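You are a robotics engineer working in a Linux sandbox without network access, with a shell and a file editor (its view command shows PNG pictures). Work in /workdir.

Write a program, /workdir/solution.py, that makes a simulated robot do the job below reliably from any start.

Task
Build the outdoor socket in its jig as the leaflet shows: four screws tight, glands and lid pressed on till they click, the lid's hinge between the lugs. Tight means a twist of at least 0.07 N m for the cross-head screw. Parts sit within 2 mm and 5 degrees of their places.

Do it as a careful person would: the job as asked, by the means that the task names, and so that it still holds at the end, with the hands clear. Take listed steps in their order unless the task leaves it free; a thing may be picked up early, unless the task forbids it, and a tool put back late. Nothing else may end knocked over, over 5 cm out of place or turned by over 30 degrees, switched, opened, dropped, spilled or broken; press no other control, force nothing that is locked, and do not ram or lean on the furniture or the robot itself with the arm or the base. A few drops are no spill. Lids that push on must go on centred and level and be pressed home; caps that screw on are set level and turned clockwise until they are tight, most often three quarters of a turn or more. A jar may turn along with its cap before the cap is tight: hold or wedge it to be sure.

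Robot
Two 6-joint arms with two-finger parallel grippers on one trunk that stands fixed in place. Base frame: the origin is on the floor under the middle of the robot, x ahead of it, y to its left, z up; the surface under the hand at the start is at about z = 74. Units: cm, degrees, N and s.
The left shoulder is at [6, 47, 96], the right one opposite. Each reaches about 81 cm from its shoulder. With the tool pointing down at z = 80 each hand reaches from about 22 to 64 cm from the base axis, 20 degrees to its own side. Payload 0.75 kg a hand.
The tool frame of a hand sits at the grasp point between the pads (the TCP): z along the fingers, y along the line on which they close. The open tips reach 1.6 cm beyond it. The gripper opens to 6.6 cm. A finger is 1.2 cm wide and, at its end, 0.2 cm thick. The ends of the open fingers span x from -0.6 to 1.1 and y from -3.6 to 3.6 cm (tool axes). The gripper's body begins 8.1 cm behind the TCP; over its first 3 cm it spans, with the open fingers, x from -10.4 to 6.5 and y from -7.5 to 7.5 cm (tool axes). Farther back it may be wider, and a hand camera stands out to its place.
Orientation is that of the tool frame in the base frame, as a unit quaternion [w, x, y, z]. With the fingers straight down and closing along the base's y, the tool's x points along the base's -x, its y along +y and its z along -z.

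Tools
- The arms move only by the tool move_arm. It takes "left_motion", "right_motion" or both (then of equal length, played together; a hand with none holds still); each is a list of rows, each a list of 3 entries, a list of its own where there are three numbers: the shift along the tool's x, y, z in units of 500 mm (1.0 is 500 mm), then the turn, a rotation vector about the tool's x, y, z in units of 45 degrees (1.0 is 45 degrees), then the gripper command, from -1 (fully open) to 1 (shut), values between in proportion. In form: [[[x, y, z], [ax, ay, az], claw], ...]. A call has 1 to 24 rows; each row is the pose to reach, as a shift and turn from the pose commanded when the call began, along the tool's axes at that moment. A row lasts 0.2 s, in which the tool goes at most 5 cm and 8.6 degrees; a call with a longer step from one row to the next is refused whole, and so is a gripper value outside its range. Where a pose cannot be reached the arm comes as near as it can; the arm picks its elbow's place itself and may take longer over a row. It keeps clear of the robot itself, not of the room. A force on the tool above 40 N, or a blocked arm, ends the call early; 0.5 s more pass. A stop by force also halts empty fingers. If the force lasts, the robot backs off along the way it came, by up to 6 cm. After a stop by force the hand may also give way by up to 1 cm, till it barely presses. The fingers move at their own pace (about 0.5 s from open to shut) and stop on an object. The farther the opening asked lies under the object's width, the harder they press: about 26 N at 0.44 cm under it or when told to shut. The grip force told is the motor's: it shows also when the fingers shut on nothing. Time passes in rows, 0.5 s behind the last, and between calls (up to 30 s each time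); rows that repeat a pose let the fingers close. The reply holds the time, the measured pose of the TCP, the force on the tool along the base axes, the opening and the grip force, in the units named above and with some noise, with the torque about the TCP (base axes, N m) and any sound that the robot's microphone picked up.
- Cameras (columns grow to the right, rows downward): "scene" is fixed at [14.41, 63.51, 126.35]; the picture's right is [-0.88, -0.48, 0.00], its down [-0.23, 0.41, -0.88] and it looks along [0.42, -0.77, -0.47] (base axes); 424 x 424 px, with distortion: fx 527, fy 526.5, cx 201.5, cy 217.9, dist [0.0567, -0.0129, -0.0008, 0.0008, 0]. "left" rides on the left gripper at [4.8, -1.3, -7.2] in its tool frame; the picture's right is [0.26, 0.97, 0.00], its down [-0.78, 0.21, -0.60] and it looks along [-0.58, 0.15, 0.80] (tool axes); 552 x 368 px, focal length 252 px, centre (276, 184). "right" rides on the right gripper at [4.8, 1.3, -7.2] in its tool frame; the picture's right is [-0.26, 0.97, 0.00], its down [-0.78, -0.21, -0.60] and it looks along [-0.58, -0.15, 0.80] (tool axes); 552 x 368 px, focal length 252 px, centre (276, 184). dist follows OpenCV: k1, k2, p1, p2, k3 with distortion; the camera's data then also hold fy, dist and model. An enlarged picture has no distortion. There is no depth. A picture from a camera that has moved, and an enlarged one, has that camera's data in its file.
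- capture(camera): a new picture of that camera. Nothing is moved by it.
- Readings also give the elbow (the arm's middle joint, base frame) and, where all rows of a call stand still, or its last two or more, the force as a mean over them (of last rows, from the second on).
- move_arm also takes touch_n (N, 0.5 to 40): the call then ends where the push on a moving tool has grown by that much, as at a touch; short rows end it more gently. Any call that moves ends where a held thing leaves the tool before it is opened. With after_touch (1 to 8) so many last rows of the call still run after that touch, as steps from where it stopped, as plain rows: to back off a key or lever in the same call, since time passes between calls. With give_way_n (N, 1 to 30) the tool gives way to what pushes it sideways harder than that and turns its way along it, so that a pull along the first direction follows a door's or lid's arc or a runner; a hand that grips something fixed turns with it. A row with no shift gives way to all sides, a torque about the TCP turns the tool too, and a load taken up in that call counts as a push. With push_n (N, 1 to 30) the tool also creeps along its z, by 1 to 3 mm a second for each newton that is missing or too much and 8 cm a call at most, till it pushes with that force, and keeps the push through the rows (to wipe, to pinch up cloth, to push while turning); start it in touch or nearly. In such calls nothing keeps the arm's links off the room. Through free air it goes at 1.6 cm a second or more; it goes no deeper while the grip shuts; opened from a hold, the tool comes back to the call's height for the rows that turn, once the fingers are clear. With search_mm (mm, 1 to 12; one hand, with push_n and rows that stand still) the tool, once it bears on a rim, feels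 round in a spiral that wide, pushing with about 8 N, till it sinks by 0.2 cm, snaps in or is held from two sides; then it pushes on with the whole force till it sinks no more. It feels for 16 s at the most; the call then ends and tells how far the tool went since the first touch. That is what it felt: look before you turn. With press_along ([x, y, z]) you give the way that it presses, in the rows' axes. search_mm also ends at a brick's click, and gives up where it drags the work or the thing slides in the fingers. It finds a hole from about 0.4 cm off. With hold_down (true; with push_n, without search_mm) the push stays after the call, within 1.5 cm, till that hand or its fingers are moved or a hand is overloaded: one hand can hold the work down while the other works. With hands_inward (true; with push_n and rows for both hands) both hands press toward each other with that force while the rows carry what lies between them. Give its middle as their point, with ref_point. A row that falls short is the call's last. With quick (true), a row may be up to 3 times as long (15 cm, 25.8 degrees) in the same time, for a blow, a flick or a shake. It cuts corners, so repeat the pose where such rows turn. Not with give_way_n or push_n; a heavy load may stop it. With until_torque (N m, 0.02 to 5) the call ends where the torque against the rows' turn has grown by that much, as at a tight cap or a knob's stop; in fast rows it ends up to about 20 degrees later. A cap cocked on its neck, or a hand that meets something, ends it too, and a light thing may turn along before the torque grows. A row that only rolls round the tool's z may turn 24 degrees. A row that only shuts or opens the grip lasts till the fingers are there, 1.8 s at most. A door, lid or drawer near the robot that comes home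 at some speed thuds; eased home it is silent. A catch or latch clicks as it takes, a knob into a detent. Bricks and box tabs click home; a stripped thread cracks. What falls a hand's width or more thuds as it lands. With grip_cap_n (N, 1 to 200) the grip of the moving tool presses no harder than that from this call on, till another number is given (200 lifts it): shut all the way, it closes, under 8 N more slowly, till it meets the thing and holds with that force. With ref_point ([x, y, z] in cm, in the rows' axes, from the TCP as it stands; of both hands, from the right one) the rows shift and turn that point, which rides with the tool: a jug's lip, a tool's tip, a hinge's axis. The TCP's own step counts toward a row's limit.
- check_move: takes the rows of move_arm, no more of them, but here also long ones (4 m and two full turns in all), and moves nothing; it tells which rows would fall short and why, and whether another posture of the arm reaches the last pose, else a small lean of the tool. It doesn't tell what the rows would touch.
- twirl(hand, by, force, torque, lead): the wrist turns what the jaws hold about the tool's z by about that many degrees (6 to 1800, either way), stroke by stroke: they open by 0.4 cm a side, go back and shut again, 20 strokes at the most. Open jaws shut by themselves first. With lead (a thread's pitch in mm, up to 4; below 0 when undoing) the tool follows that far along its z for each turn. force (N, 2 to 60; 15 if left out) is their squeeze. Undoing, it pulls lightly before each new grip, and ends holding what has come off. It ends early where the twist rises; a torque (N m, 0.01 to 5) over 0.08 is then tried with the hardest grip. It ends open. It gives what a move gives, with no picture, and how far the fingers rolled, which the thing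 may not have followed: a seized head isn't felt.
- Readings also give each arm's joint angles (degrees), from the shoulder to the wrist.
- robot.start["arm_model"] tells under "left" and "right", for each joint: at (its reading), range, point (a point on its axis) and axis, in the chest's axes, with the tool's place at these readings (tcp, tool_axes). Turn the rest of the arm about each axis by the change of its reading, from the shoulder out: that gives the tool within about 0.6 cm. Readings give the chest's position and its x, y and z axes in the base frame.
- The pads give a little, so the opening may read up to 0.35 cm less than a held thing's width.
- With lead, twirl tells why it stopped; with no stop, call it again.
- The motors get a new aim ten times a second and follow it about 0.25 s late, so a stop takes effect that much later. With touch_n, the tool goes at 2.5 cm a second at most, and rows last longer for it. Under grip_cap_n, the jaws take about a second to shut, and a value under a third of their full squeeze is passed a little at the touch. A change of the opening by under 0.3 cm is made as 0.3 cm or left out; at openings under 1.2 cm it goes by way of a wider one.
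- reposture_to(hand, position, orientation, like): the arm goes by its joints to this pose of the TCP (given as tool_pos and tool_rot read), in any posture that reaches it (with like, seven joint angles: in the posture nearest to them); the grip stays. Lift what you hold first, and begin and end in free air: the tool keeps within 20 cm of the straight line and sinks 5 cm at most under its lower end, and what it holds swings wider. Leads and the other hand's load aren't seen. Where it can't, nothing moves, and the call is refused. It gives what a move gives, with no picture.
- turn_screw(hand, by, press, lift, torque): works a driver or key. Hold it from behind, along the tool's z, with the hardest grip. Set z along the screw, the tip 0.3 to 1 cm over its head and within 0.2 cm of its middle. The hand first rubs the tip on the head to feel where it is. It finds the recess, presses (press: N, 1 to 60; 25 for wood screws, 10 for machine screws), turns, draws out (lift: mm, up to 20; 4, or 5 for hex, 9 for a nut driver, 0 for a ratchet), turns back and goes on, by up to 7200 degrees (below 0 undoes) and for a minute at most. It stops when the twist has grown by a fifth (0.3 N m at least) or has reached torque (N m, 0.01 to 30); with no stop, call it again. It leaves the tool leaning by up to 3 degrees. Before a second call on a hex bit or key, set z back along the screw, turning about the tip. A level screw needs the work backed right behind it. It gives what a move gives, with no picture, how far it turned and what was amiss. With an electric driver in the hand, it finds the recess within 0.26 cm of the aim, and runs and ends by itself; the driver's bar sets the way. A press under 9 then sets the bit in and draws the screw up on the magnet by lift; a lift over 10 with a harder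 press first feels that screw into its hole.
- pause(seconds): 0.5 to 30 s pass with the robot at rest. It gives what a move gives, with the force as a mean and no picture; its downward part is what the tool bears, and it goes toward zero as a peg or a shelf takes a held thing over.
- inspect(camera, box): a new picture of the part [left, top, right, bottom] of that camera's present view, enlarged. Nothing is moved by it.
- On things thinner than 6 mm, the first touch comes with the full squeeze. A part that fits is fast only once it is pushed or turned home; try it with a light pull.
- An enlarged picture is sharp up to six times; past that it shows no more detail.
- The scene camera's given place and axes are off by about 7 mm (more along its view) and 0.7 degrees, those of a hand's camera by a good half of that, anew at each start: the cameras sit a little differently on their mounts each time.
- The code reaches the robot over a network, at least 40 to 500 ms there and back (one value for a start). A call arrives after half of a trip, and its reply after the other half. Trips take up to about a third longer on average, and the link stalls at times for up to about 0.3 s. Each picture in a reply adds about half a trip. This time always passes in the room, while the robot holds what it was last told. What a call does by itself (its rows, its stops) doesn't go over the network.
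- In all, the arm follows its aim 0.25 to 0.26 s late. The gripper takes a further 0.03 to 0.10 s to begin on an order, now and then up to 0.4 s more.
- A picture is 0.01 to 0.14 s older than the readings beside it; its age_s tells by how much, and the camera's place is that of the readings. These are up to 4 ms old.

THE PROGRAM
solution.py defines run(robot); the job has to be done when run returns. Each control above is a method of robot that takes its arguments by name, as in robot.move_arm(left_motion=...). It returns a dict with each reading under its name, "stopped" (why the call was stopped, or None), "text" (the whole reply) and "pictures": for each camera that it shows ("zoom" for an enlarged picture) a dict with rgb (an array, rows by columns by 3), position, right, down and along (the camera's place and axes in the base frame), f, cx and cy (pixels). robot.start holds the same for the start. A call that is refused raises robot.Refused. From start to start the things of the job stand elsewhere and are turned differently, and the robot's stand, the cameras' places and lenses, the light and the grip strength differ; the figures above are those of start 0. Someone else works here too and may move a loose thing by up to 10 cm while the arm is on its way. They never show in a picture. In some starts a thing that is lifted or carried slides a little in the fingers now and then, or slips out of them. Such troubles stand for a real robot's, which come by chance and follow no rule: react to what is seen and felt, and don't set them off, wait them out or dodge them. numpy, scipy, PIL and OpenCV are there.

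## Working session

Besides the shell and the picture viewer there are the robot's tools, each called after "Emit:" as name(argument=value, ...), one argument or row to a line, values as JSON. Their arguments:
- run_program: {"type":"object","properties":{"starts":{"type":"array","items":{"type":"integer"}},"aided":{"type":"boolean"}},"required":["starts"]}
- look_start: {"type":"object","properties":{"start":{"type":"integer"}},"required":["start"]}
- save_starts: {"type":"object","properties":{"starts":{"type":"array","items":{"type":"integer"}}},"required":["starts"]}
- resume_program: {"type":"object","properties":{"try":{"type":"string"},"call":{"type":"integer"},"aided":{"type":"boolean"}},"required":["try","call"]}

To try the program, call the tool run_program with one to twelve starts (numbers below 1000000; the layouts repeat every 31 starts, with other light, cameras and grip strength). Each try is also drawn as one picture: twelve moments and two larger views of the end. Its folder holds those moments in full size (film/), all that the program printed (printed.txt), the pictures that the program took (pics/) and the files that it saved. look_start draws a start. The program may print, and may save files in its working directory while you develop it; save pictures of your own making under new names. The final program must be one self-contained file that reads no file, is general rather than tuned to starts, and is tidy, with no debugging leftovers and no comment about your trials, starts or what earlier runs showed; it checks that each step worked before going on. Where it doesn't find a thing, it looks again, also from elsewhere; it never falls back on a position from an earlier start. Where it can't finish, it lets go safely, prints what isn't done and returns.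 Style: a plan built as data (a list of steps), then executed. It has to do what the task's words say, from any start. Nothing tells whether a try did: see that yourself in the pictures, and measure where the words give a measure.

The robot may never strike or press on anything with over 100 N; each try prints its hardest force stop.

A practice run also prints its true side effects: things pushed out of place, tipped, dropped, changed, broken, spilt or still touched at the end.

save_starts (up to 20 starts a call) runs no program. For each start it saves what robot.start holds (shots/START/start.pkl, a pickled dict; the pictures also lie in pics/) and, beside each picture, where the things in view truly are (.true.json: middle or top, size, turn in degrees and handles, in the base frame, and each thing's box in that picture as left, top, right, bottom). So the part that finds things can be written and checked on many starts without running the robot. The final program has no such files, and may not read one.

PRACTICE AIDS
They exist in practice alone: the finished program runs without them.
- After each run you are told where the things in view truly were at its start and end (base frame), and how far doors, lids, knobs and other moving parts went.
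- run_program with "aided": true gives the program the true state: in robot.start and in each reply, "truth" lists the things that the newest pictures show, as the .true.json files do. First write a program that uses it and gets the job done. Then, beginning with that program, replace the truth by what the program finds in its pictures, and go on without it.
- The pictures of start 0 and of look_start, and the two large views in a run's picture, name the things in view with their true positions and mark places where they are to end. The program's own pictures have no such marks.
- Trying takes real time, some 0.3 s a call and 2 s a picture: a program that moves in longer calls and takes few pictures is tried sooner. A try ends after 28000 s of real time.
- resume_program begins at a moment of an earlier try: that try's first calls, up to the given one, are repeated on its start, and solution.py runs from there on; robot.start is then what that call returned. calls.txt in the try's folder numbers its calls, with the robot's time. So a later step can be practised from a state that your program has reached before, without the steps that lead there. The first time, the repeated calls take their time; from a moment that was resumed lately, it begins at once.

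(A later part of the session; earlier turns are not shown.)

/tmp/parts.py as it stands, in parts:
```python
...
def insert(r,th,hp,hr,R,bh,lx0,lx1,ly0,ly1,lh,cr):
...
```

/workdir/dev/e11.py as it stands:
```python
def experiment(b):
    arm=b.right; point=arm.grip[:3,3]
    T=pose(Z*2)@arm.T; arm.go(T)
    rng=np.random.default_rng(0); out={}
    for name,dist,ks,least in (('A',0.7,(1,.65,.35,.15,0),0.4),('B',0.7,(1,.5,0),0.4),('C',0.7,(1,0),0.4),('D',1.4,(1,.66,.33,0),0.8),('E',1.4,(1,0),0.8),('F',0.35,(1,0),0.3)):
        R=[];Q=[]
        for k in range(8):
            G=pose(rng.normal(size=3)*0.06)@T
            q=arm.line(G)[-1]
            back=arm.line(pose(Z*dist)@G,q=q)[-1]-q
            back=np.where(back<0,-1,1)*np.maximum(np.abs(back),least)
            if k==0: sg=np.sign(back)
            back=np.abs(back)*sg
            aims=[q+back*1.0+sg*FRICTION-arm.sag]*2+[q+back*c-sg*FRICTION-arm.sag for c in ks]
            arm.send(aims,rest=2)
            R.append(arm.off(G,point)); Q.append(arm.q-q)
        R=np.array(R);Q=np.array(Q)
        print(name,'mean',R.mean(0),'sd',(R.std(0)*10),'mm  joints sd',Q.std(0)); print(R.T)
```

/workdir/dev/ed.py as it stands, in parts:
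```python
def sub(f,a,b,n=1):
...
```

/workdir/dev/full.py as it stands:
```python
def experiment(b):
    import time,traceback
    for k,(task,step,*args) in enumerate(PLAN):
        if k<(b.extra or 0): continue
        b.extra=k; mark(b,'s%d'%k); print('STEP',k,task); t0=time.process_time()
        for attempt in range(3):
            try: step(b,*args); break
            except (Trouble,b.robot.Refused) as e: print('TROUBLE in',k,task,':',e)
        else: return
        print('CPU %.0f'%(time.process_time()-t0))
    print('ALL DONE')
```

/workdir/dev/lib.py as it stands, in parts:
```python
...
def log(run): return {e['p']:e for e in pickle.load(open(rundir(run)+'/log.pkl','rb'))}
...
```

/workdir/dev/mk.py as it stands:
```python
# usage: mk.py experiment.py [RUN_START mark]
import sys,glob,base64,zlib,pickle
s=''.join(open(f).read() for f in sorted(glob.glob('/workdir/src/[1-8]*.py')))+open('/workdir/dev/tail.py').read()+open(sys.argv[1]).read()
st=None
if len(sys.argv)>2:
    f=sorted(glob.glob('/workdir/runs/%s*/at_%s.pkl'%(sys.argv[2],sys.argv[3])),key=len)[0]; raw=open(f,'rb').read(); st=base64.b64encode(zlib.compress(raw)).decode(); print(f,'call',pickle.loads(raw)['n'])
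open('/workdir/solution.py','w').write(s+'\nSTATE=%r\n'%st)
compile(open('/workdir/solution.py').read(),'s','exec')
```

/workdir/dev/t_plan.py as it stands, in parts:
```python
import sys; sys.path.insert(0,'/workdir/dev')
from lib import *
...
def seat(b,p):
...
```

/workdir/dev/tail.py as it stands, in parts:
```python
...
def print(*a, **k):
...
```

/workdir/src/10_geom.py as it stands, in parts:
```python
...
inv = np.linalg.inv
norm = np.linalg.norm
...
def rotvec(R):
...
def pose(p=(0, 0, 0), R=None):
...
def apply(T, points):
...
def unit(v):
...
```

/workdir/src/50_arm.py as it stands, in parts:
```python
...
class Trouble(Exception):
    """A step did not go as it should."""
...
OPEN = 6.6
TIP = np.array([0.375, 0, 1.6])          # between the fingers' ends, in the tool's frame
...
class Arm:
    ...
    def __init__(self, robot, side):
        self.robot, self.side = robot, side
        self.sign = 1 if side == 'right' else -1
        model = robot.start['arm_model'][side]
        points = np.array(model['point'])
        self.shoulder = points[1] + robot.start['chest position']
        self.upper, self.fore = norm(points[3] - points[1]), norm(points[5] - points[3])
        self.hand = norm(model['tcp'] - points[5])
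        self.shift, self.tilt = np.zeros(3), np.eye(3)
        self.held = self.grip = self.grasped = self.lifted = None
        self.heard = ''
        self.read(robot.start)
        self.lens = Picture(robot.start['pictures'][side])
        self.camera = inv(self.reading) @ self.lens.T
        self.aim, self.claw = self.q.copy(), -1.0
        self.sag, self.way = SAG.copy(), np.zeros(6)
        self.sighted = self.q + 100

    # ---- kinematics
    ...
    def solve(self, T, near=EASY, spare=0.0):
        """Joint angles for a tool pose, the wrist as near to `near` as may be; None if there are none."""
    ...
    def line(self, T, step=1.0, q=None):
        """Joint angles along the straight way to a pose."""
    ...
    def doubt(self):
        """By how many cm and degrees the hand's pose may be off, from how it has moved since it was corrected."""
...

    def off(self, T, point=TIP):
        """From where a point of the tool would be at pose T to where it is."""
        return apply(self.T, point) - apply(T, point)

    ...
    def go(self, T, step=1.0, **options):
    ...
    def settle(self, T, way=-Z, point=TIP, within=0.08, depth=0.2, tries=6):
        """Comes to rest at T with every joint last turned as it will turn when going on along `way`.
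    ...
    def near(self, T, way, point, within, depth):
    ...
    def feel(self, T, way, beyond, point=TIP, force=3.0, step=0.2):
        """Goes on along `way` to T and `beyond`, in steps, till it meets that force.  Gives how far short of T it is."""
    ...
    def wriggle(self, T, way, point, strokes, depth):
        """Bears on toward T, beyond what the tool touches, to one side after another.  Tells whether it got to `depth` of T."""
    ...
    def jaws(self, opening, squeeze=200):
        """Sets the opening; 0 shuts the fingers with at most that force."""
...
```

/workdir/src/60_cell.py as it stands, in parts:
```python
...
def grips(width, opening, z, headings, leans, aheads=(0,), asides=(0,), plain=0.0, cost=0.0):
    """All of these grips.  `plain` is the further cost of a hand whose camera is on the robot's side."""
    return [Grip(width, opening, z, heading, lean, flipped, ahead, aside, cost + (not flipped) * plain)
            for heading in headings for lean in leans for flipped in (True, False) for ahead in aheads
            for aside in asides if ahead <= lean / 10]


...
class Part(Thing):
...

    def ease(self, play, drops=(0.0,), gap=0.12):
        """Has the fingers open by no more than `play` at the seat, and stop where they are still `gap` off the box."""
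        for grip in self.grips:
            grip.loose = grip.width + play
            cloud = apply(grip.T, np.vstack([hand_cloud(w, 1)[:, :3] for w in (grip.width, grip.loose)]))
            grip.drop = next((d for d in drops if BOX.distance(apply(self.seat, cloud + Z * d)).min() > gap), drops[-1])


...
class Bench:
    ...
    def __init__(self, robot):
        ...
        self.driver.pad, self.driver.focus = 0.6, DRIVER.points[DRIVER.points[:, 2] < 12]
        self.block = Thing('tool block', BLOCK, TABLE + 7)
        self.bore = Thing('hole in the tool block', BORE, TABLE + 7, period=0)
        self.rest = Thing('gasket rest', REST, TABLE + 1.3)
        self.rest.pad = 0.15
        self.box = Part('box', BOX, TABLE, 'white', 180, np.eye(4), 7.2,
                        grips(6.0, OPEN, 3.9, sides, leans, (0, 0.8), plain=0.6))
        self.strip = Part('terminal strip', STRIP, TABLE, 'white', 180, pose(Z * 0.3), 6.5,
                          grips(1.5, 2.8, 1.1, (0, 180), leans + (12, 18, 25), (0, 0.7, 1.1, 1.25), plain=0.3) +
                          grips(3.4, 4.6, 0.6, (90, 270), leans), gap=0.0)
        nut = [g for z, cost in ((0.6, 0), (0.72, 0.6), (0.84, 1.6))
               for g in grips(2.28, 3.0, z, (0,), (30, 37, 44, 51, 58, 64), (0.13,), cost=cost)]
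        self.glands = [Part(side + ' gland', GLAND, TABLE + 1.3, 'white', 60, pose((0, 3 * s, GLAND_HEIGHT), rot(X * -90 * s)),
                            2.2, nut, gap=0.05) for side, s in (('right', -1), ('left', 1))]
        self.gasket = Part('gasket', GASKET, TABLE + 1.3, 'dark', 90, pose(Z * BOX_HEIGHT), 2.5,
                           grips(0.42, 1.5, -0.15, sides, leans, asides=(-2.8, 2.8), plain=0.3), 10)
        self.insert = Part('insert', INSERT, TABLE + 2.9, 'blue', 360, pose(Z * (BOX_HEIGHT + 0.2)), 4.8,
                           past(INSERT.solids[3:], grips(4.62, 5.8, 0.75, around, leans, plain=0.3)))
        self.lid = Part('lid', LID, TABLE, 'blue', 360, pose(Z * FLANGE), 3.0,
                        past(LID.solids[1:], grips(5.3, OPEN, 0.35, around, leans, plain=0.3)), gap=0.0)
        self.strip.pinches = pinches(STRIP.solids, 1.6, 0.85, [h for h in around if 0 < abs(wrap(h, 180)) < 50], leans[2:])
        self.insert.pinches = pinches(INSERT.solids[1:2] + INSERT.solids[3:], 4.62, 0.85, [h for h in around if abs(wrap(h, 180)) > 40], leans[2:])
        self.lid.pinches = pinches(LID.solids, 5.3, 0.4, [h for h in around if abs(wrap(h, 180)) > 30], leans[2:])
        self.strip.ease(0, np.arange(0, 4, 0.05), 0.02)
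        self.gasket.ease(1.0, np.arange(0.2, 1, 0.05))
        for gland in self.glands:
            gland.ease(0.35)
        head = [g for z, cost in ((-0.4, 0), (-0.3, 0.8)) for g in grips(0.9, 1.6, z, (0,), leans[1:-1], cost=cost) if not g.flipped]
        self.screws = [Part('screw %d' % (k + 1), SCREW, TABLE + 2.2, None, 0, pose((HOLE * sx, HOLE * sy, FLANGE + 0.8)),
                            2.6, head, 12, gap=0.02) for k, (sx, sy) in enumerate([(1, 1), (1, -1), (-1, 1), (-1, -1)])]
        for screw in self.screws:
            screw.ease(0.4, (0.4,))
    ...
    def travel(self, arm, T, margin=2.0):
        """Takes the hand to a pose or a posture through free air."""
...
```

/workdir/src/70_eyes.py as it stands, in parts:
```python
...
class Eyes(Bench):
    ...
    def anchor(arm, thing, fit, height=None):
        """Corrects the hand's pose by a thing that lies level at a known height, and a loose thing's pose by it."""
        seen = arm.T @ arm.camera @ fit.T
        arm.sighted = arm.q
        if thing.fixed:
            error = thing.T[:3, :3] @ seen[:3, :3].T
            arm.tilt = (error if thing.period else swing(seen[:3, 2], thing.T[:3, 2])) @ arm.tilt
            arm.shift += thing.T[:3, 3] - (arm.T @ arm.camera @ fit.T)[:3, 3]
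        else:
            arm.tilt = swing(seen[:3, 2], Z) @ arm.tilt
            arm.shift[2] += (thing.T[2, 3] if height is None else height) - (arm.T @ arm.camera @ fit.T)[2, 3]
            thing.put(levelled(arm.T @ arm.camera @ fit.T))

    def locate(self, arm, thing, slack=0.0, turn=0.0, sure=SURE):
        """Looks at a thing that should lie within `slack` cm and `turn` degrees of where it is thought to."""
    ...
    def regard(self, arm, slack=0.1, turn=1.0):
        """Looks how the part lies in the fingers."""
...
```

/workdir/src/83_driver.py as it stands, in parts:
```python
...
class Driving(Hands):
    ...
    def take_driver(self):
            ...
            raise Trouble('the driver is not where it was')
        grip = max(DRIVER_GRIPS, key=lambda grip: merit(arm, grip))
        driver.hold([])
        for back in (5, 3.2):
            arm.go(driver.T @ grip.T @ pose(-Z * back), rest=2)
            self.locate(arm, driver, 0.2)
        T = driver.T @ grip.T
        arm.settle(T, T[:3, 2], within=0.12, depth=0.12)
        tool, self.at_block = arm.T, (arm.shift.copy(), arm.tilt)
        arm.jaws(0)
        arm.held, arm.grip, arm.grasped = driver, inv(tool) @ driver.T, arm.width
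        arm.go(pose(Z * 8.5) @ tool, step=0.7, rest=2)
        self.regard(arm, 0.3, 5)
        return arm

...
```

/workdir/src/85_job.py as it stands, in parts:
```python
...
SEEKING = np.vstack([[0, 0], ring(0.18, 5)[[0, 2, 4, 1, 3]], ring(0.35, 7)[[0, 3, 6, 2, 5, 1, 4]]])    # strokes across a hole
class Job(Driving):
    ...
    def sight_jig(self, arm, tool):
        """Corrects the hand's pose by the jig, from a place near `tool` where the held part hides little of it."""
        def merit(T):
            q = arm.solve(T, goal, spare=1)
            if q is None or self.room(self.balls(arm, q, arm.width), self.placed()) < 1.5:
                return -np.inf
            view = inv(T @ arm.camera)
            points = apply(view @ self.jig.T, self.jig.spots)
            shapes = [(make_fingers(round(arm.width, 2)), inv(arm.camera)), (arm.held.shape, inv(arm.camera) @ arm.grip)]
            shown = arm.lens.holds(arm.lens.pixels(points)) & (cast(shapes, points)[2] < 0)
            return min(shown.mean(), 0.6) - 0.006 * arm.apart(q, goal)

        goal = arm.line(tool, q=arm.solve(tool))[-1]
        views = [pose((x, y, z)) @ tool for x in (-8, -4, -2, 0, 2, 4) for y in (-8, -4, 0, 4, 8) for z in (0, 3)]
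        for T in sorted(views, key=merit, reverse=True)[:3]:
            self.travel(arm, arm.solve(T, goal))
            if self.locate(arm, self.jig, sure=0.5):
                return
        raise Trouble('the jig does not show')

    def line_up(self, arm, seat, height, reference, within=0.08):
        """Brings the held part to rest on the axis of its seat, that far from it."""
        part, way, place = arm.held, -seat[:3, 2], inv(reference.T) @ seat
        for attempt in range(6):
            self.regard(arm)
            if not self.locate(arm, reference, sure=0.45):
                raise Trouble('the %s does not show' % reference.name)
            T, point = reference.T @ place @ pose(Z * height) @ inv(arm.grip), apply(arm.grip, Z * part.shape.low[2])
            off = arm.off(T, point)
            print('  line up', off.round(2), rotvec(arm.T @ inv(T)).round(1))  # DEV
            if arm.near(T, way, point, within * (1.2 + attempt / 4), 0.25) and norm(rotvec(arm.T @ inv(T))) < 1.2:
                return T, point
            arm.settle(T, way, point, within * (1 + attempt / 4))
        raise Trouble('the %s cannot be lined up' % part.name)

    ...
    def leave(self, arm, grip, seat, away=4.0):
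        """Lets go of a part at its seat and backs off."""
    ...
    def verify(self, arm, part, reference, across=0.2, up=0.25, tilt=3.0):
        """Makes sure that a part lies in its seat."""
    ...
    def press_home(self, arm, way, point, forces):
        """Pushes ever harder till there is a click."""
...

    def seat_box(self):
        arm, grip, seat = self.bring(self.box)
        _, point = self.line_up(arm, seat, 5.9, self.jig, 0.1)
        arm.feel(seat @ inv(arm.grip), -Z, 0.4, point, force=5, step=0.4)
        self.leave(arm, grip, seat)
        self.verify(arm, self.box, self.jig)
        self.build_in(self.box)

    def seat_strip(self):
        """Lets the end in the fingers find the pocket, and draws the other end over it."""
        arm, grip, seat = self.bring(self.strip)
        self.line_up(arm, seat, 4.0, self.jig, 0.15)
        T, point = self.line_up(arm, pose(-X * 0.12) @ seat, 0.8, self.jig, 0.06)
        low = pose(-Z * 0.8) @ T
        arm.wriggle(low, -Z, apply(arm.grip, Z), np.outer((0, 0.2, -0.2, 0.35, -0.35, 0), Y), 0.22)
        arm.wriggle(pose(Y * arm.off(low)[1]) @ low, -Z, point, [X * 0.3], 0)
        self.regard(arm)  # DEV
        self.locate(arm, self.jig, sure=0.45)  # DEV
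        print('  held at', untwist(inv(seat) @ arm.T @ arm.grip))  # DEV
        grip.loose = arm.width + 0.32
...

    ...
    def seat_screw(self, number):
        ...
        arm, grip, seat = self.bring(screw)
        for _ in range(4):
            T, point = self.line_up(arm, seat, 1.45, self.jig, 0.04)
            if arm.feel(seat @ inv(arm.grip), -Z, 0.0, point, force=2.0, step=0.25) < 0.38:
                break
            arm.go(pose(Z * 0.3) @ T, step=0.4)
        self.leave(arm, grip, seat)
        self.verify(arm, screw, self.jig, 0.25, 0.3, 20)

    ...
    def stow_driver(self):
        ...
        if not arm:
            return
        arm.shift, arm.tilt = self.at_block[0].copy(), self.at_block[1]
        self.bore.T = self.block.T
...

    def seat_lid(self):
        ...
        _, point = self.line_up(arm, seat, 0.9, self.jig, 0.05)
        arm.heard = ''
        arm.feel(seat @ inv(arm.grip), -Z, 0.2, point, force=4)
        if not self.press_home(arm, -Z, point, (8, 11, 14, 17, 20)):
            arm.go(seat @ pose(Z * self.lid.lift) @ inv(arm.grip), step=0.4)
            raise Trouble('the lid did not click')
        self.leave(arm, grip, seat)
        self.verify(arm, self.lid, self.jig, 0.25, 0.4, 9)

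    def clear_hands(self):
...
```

```bash
cd /workdir && export OMP_NUM_THREADS=1 OPENBLAS_NUM_THREADS=1 && cat > /tmp/p.py <<'E'
import sys; sys.path.insert(0,'/workdir/dev')
from ed import sub
A,C,E,H,J='src/50_arm.py','src/60_cell.py','src/70_eyes.py','src/80_hands.py','src/85_job.py'
sub(A,'''        self.shift, self.tilt = np.zeros(3), np.eye(3)
''','''        self.shift, self.tilt = self.trusted = np.zeros(3), np.eye(3)
''')
sub(A,'''        self.sighted = self.q + 100
''','''        self.forget()
''')
sub(A,'''    def off(self, T, point=TIP):''','''    def forget(self):
        """Goes back to the last correction that was beyond doubt."""
        self.shift, self.tilt = self.trusted
        self.sighted = self.q + 100

    def off(self, T, point=TIP):''')
sub(E,'''            arm.shift += thing.T[:3, 3] - (arm.T @ arm.camera @ fit.T)[:3, 3]
''','''            arm.shift = arm.shift + thing.T[:3, 3] - (arm.T @ arm.camera @ fit.T)[:3, 3]
            if fit.score > 0.75:
                arm.trusted = arm.shift, arm.tilt
''')
sub(E,'''            arm.shift[2] += (thing.T[2, 3] if height is None else height) - (arm.T @ arm.camera @ fit.T)[2, 3]
''','''            arm.shift = arm.shift + Z * ((thing.T[2, 3] if height is None else height) - (arm.T @ arm.camera @ fit.T)[2, 3])
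''')
sub('src/83_driver.py','(arm.shift.copy(), arm.tilt)','(arm.shift, arm.tilt)')
sub(J,'self.at_block[0].copy(), self.at_block[1]','self.at_block')
sub(J,'''        goal = arm.line(tool, q=arm.solve(tool))[-1]
''','''        goal = arm.solve(tool, spare=-90)
''')
sub(J,'''        for T in sorted(views, key=merit, reverse=True)[:3]:
            self.travel(arm, arm.solve(T, goal))
            if self.locate(arm, self.jig, sure=0.5):
                return
''','''        for k, T in enumerate(sorted(views, key=merit, reverse=True)[:4]):
            self.travel(arm, arm.solve(T, goal, spare=-90))
            if self.locate(arm, self.jig, sure=0.6 - 0.04 * k):
                return
            arm.forget()
''')
sub(J,'''        for attempt in range(6):
            self.regard(arm)
            if not self.locate(arm, reference, sure=0.45):
                raise Trouble('the %s does not show' % reference.name)
''','''        for attempt in range(6):
            self.regard(arm)
            if not self.locate(arm, reference, sure=0.45) and not (blind and arm.doubt()[0] < 0.3):
                arm.forget()
                raise Trouble('the %s does not show' % reference.name)
''')
sub(J,'''    def line_up(self, arm, seat, height, reference, within=0.08):
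        """Brings the held part to rest on the axis of its seat, that far from it."""''','''    def line_up(self, arm, seat, height, reference, within=0.08, blind=False):
        """Brings the held part to rest on the axis of its seat, that far from it.  `blind`: the view may be lost there."""''')
sub(J,'''            if arm.near(T, way, point, within * (1.2 + attempt / 4), 0.25) and norm(rotvec(arm.T @ inv(T))) < 1.2:''',
'''            if arm.near(T, way, point, within * 1.2 + attempt ** 2 / 100, 0.25) and norm(rotvec(arm.T @ inv(T))) < 1.2 + attempt / 5:''')
sub(J,'''        self.line_up(arm, seat, 4.0, self.jig, 0.15)
        T, point = self.line_up(arm, pose(-X * 0.12) @ seat, 0.8, self.jig, 0.06)
        low = pose(-Z * 0.8) @ T
        arm.wriggle(low, -Z, apply(arm.grip, Z), np.outer((0, 0.2, -0.2, 0.35, -0.35, 0), Y), 0.22)
        arm.wriggle(pose(Y * arm.off(low)[1]) @ low, -Z, point, [X * 0.3], 0)
''','''        self.line_up(arm, seat, 4.0, self.jig, 0.12)
        T, point = self.line_up(arm, pose(-X * 0.15) @ seat, 0.75, self.jig, 0.06, blind=True)
        low = pose(-Z * 0.75) @ T
        strokes = [(-0.05 * k - 0.05, y, 0) for k, y in enumerate((0, -0.15, 0.15, -0.3, 0.3, 0))]
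        arm.wriggle(low, -Z, apply(arm.grip, Z), strokes, 0.24)
        arm.wriggle(pose(Y * arm.off(low)[1]) @ low, -Z, point, [X * 0.3], 0)
''')
sub(C,'''grips(1.5, 2.8, 1.1, (0, 180), leans + (12, 18, 25), (0, 0.7, 1.1, 1.25), plain=0.3) +''',
'''grips(1.5, 2.8, 1.17, (0, 180), leans + (12, 18, 25), (0, 0.7, 1.0, 1.2, 1.3), plain=0.3) +''')
sub(C,'if ahead <= lean / 10]','if ahead <= lean / 9]')
sub(C,'''    def ease(self, play, drops=(0.0,), gap=0.12):
        """Has the fingers open by no more than `play` at the seat, and stop where they are still `gap` off the box."""''',
'''    def ease(self, play, drops=(0.0,), gap=0.12, back=0.0):
        """Has the fingers open by no more than `play` at the seat, and stop where they are still `gap` off the box.

        They should also be free to go `back` toward the robot.
        """''')
sub(C,'''            grip.drop = next(''','''            cloud = np.vstack([cloud, cloud - back * unit(grip.T[:3, 2] * (1, 1, 0))])
            grip.drop = next(''')
sub(C,'np.arange(0, 4, 0.05), 0.02)','np.arange(0, 4, 0.05), 0.02, 0.15)')
sub(J,'''        for _ in range(4):
            T, point = self.line_up(arm, seat, 1.45, self.jig, 0.04)
            if arm.feel(seat @ inv(arm.grip), -Z, 0.0, point, force=2.0, step=0.25) < 0.38:
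                break
            arm.go(pose(Z * 0.3) @ T, step=0.4)
        self.leave(arm, grip, seat)
''','''        for k in range(8):
            T, point = self.line_up(arm, pose(np.r_[0.35 * SEEKING[max(k - 2, 0)], 0]) @ seat, 1.5, self.jig, 0.04)
            if arm.feel(pose(-Z * 1.5) @ T, -Z, 0.0, point, force=2.0, step=0.25) < 0.38:
                break
            arm.go(pose(Z * 0.3) @ T, step=0.4)
        else:
            raise Trouble('%s does not go into its hole' % screw.name)
        self.leave(arm, grip, seat)
''')
sub(J,'''        arm.heard = ''
        arm.feel(seat @ inv(arm.grip), -Z, 0.2, point, force=4)
        if not self.press_home(arm, -Z, point, (8, 11, 14, 17, 20)):
            arm.go(seat @ pose(Z * self.lid.lift) @ inv(arm.grip), step=0.4)
            raise Trouble('the lid did not click')
        self.leave(arm, grip, seat)
        self.verify(arm, self.lid, self.jig, 0.25, 0.4, 9)
''','''        T, arm.heard = seat @ inv(arm.grip), ''
        if arm.feel(T, -Z, 0.2, point, force=4) > 0.38 and not arm.wriggle(T, -Z, point, SEEKING @ seat[:3, :2].T, 0.35):
            arm.go(pose(Z * self.lid.lift) @ T, step=0.4)
            raise Trouble('the lid does not go on')
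        self.leave(arm, grip, seat)
        if 'snap' not in arm.heard and not self.poke(arm, apply(seat, Z * 0.95)):
            self.lid.fixed = False
            raise Trouble('the lid did not click')
        self.verify(arm, self.lid, self.jig, 0.25, 0.4, 9)
''')
sub(J,'''    def seat_box(self):''','''    def poke(self, arm, spot):
        """Presses down on a spot under the hand with the shut fingers till there is a click."""
        point = min((TIP + X * x for x in (-0.48, 0.48)), key=lambda p: apply(arm.T, p)[2])
        T = pose(spot - apply(arm.T, point)) @ arm.T
        arm.jaws(0)
        arm.settle(pose(Z * 0.9) @ T, point=point, within=0.15)
        arm.feel(T, -Z, 0.3, point)
        clicked = self.press_home(arm, -Z, point, (10, 15, 20, 25, 30, 34))
        arm.go(pose(Z * 4) @ T, step=0.6, rest=2)
        arm.jaws(OPEN)
        return clicked

    def seat_box(self):''')
E
python3 /tmp/p.py; ONLY=strip python3 dev/t_plan.py 21 25 28 3 9 11; cat > dev/moved.py <<'E'
import sys; sys.path.insert(0,'/workdir/dev')
from lib import *
L=log(sys.argv[1]); seen={}
for p,e in L.items():
    for t in e['truth'] or []:
        if any(k in t['name'] for k in sys.argv[2:]) and 'shaft' not in t['name'] and t['centre'][1]<29:
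            c=np.r_[t['centre'],(t.get('tilt') or 0)/10]; S=seen.setdefault(t['name'],[])
            if all(np.abs(c-s).max()>.3 for s in S): S.append(c); print('p%d n%d'%(p,e['n']),t['name'],t['centre'],t.get('yaw'),t.get('tilt'))
E
python3 dev/mk.py dev/full.py 051_start26 s17
```

```text
21 termin [0.3] | l L0F z0.60 d2.4 ->(29 3) z[ 0.  0. -1.] r0.3 1s [0.3] | r L15F z1.17 d0.1 ->(50 -5) z[ 0.3  0.  -1. ] r2.1 1s
25 termin [0.4] | l L0F z1.17 d0.0 ->(29 3) z[ 0.  0. -1.] r0.3 1s [0.3] | r L25n z1.17 d0.4 ->(55 -5) z[ 0.4  0.  -0.9] r4.6 1s
28 termin [0.3] | l L0F z1.17 d0.0 ->(35 0) z[ 0.  0. -1.] r0.3 1s [0.3] | r L25n z1.17 d0.4 ->(55 -5) z[ 0.4  0.  -0.9] r4.6 1s
 3 termin [0.6] | r L15F z1.17 d0.1 ->(55 -10) z[ 0.3 -0.  -1. ] r2.2 1s
 9 termin [0.3] | l L0F z1.17 d0.0 ->(35 0) z[ 0.  0. -1.] r0.3 1s [0.3] | r L0F z1.17 d0.0 ->(50 -15) z[ 0.  0. -1.] r1.3 1s
11 termin [0.3] | l L0F z0.60 d2.4 ->(29 3) z[ 0.  0. -1.] r0.3 1s [0.3] | r L8F z1.17 d0.0 ->(50 -10) z[ 0.1 -0.  -1. ] r1.3 1s
/workdir/runs/051_start26/at_s17.pkl call 777
```

Emit:
resume_program(
  try="051_start26",
  call=777,
  aided=true,
)

```text
start 26: the program ran to its end; ended at 1531 s after 91 calls; force stops 0; side effects: none; picture: runs/052_start26/film.png
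truly, at the start (base frame, cm): large socket box middle [38.6, 6.7, 76.5], turned -140.0 degrees; terminal strip middle [49.4, 5.5, 74.7], turned 113.0 degrees; large gasket middle [37.8, 28.8, 75.4], turned -76.0 degrees; large socket insert middle [41.8, -9.6, 76.2], turned 94.0 degrees; large cable gland middle [40.0, -22.8, 75.5], turned 121.0 degrees; large cable gland middle [43.8, -28.9, 75.5], turned 121.0 degrees; cross-head screw middle [35.5, -23.4, 75.2], turned 121.0 degrees; large socket lid middle [54.7, 20.7, 74.6], turned -95.0 degrees; electric cross screwdriver middle [59.9, -24.1, 89.9], turned -84.0 degrees; gasket rest middle [37.8, 28.8, 74.6], turned -76.0 degrees; screw stand middle [40.2, -27.0, 74.6], turned -59.0 degrees; way bar (green end pushed in: it drives in; red: o middle [59.4, -24.1, 84.8], slid to 0.5 (shut -0.5, open 0.5); cross screwdriver middle [60.9, -32.4, 84.1], turned -84.0 degrees; electric cross screwdriver shaft middle [60.0, -24.1, 79.5], turned to -0.0 degrees (shut 0.0, open 360.0); tool block middle [60.5, -28.3, 77.5], turned -84.0 degrees; spring clip middle [45.4, 43.4, 77.7], turned -90.0 degrees
truly, at the end (base frame, cm): large socket box middle [50.4, -5.0, 77.9], turned -90.0 degrees; terminal strip middle [50.5, -4.9, 76.4], turned 180.0 degrees; large gasket middle [50.4, -5.0, 80.5], turned -180.0 degrees; large socket insert middle [50.5, -5.0, 79.9], turned -91.0 degrees; large cable gland middle [50.5, -1.7, 77.3], turned 0.0 degrees; large cable gland middle [50.4, -8.2, 77.3], turned 0.0 degrees; cross-head screw middle [52.7, -2.7, 80.4], turned -139.0 degrees; cross-head screw middle [52.7, -7.3, 80.4], turned -78.0 degrees; cross-head screw middle [48.2, -2.7, 80.4], turned -117.0 degrees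; cross-head screw middle [48.1, -7.2, 80.4], turned -43.0 degrees; large socket lid middle [50.4, -5.0, 81.6], turned -90.0 degrees; gasket rest middle [37.8, 28.8, 74.6], turned -76.0 degrees; screw stand middle [40.8, -26.7, 74.6], turned -59.0 degrees; spring clip middle [45.4, 43.4, 77.7], turned -90.0 degrees; electric cross screwdriver middle [59.2, -24.0, 89.9], turned -87.0 degrees; spring clip middle [45.4, 47.8, 77.7], turned -90.0 degrees
truly, parts that move: way bar (green end pushed in: it drives in; red: o slides from -5 (shut) to 5 (open) mm: 5 at the start, 5 to 5 on the way, 5 at the end; electric cross screwdriver shaft turns from 0 (shut) to 360 (open) degrees: -0 at the start, -9593.3 to 0.2 on the way, -9593.3 at the end
ALL DONE
```

```bash
cd /workdir && tail -32 runs/052_start26/dev.txt | cut -c1-150; python3 dev/mk.py dev/full.py
```

```text
  line up [-0.05 -0.   -0.04] [ 0.1  0.4 -0.1]
  [840 p18] r sees lid 0.84 n297 reach 0.2 d [-0.  0. -0.] [-0.1  0.1 -0. ]
  [841 p19] r sees jig 0.86 n740 reach 0.1 d [0.02 0.01 0.04] [ 0. -0. -0.]
  line up [-0.07 -0.01  0.82] [-0.   0.5 -0.1]
[843] settle (array([-0.01, -0.03, -0.13]), array([ 0.19, -0.06, -0.05]))
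  [844 p20] r sees lid 0.75 n294 reach 0.2 d [ 0.01 -0.01  0.01] [0.1 0.  0. ]
  [845 p21] r sees jig 0.79 n782 reach 0.2 d [-0.02 -0.02 -0.05] [-0.1  0.1 -0.1]
  line up [ 0.01 -0.03 -0.07] [ 0.4 -0.1  0.1]
   feel left 0.63 short 0.48 [ 0.02 -0.03  0.48] [-3.6 -3.9 -0.6]
   feel left 0.43 short 0.17 [ 0.01 -0.02  0.17] [0.8 1.2 3.3]
   feel left 0.23 short 0.17 [ 0.04 -0.    0.17] [0.5 0.9 4.7]
[849] jaws (6.6, 6.59)
[851] jaws (6.6, 6.59)
[852] jaws (0, 0.0)
[854] settle (array([ 0.12, -0.03,  0.19]), array([ 0.15, -0.23,  0.38]))
   feel left 0.89 short 0.97 [0.03 0.01 0.97] [-0.1  0.1 -0.1]
   feel left 0.69 short 0.85 [0.01 0.04 0.85] [-0.1 -0.1  0.1]
   feel left 0.49 short 0.51 [0.02 0.06 0.51] [-0.6 -0.5 -0.3]
   feel left 0.29 short 0.44 [0.03 0.08 0.44] [-1.2 -0.6  1.1]
   feel left 0.09 short 0.38 [0.12 0.13 0.38] [-1.2  0.1  5.2]
  [860]  heard: snap
   press 10 [-0.09 -0.02 -0.12] [-0.8 -0.4 10.8]
[863] jaws (6.6, 6.58)
  [864 p22] r sees jig 0.91 n989 reach 0.5 d [-0.08  0.08 -0.03] [0.2 0.1 0.4]
  [865 p23] r sees lid 0.72 n269 reach 0.6 d [ 0.   -0.03  0.15] [-2.3 -0.6 -0.3]
  misfit lid [ 0.   -0.03  0.15 -2.3  -0.55 -0.29]
CPU 8
MARK s18 call 865 clock 1520.5
STEP 18 take the hands clear
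CPU 0
ALL DONE
MARK end call 868 clock 1531.2
```

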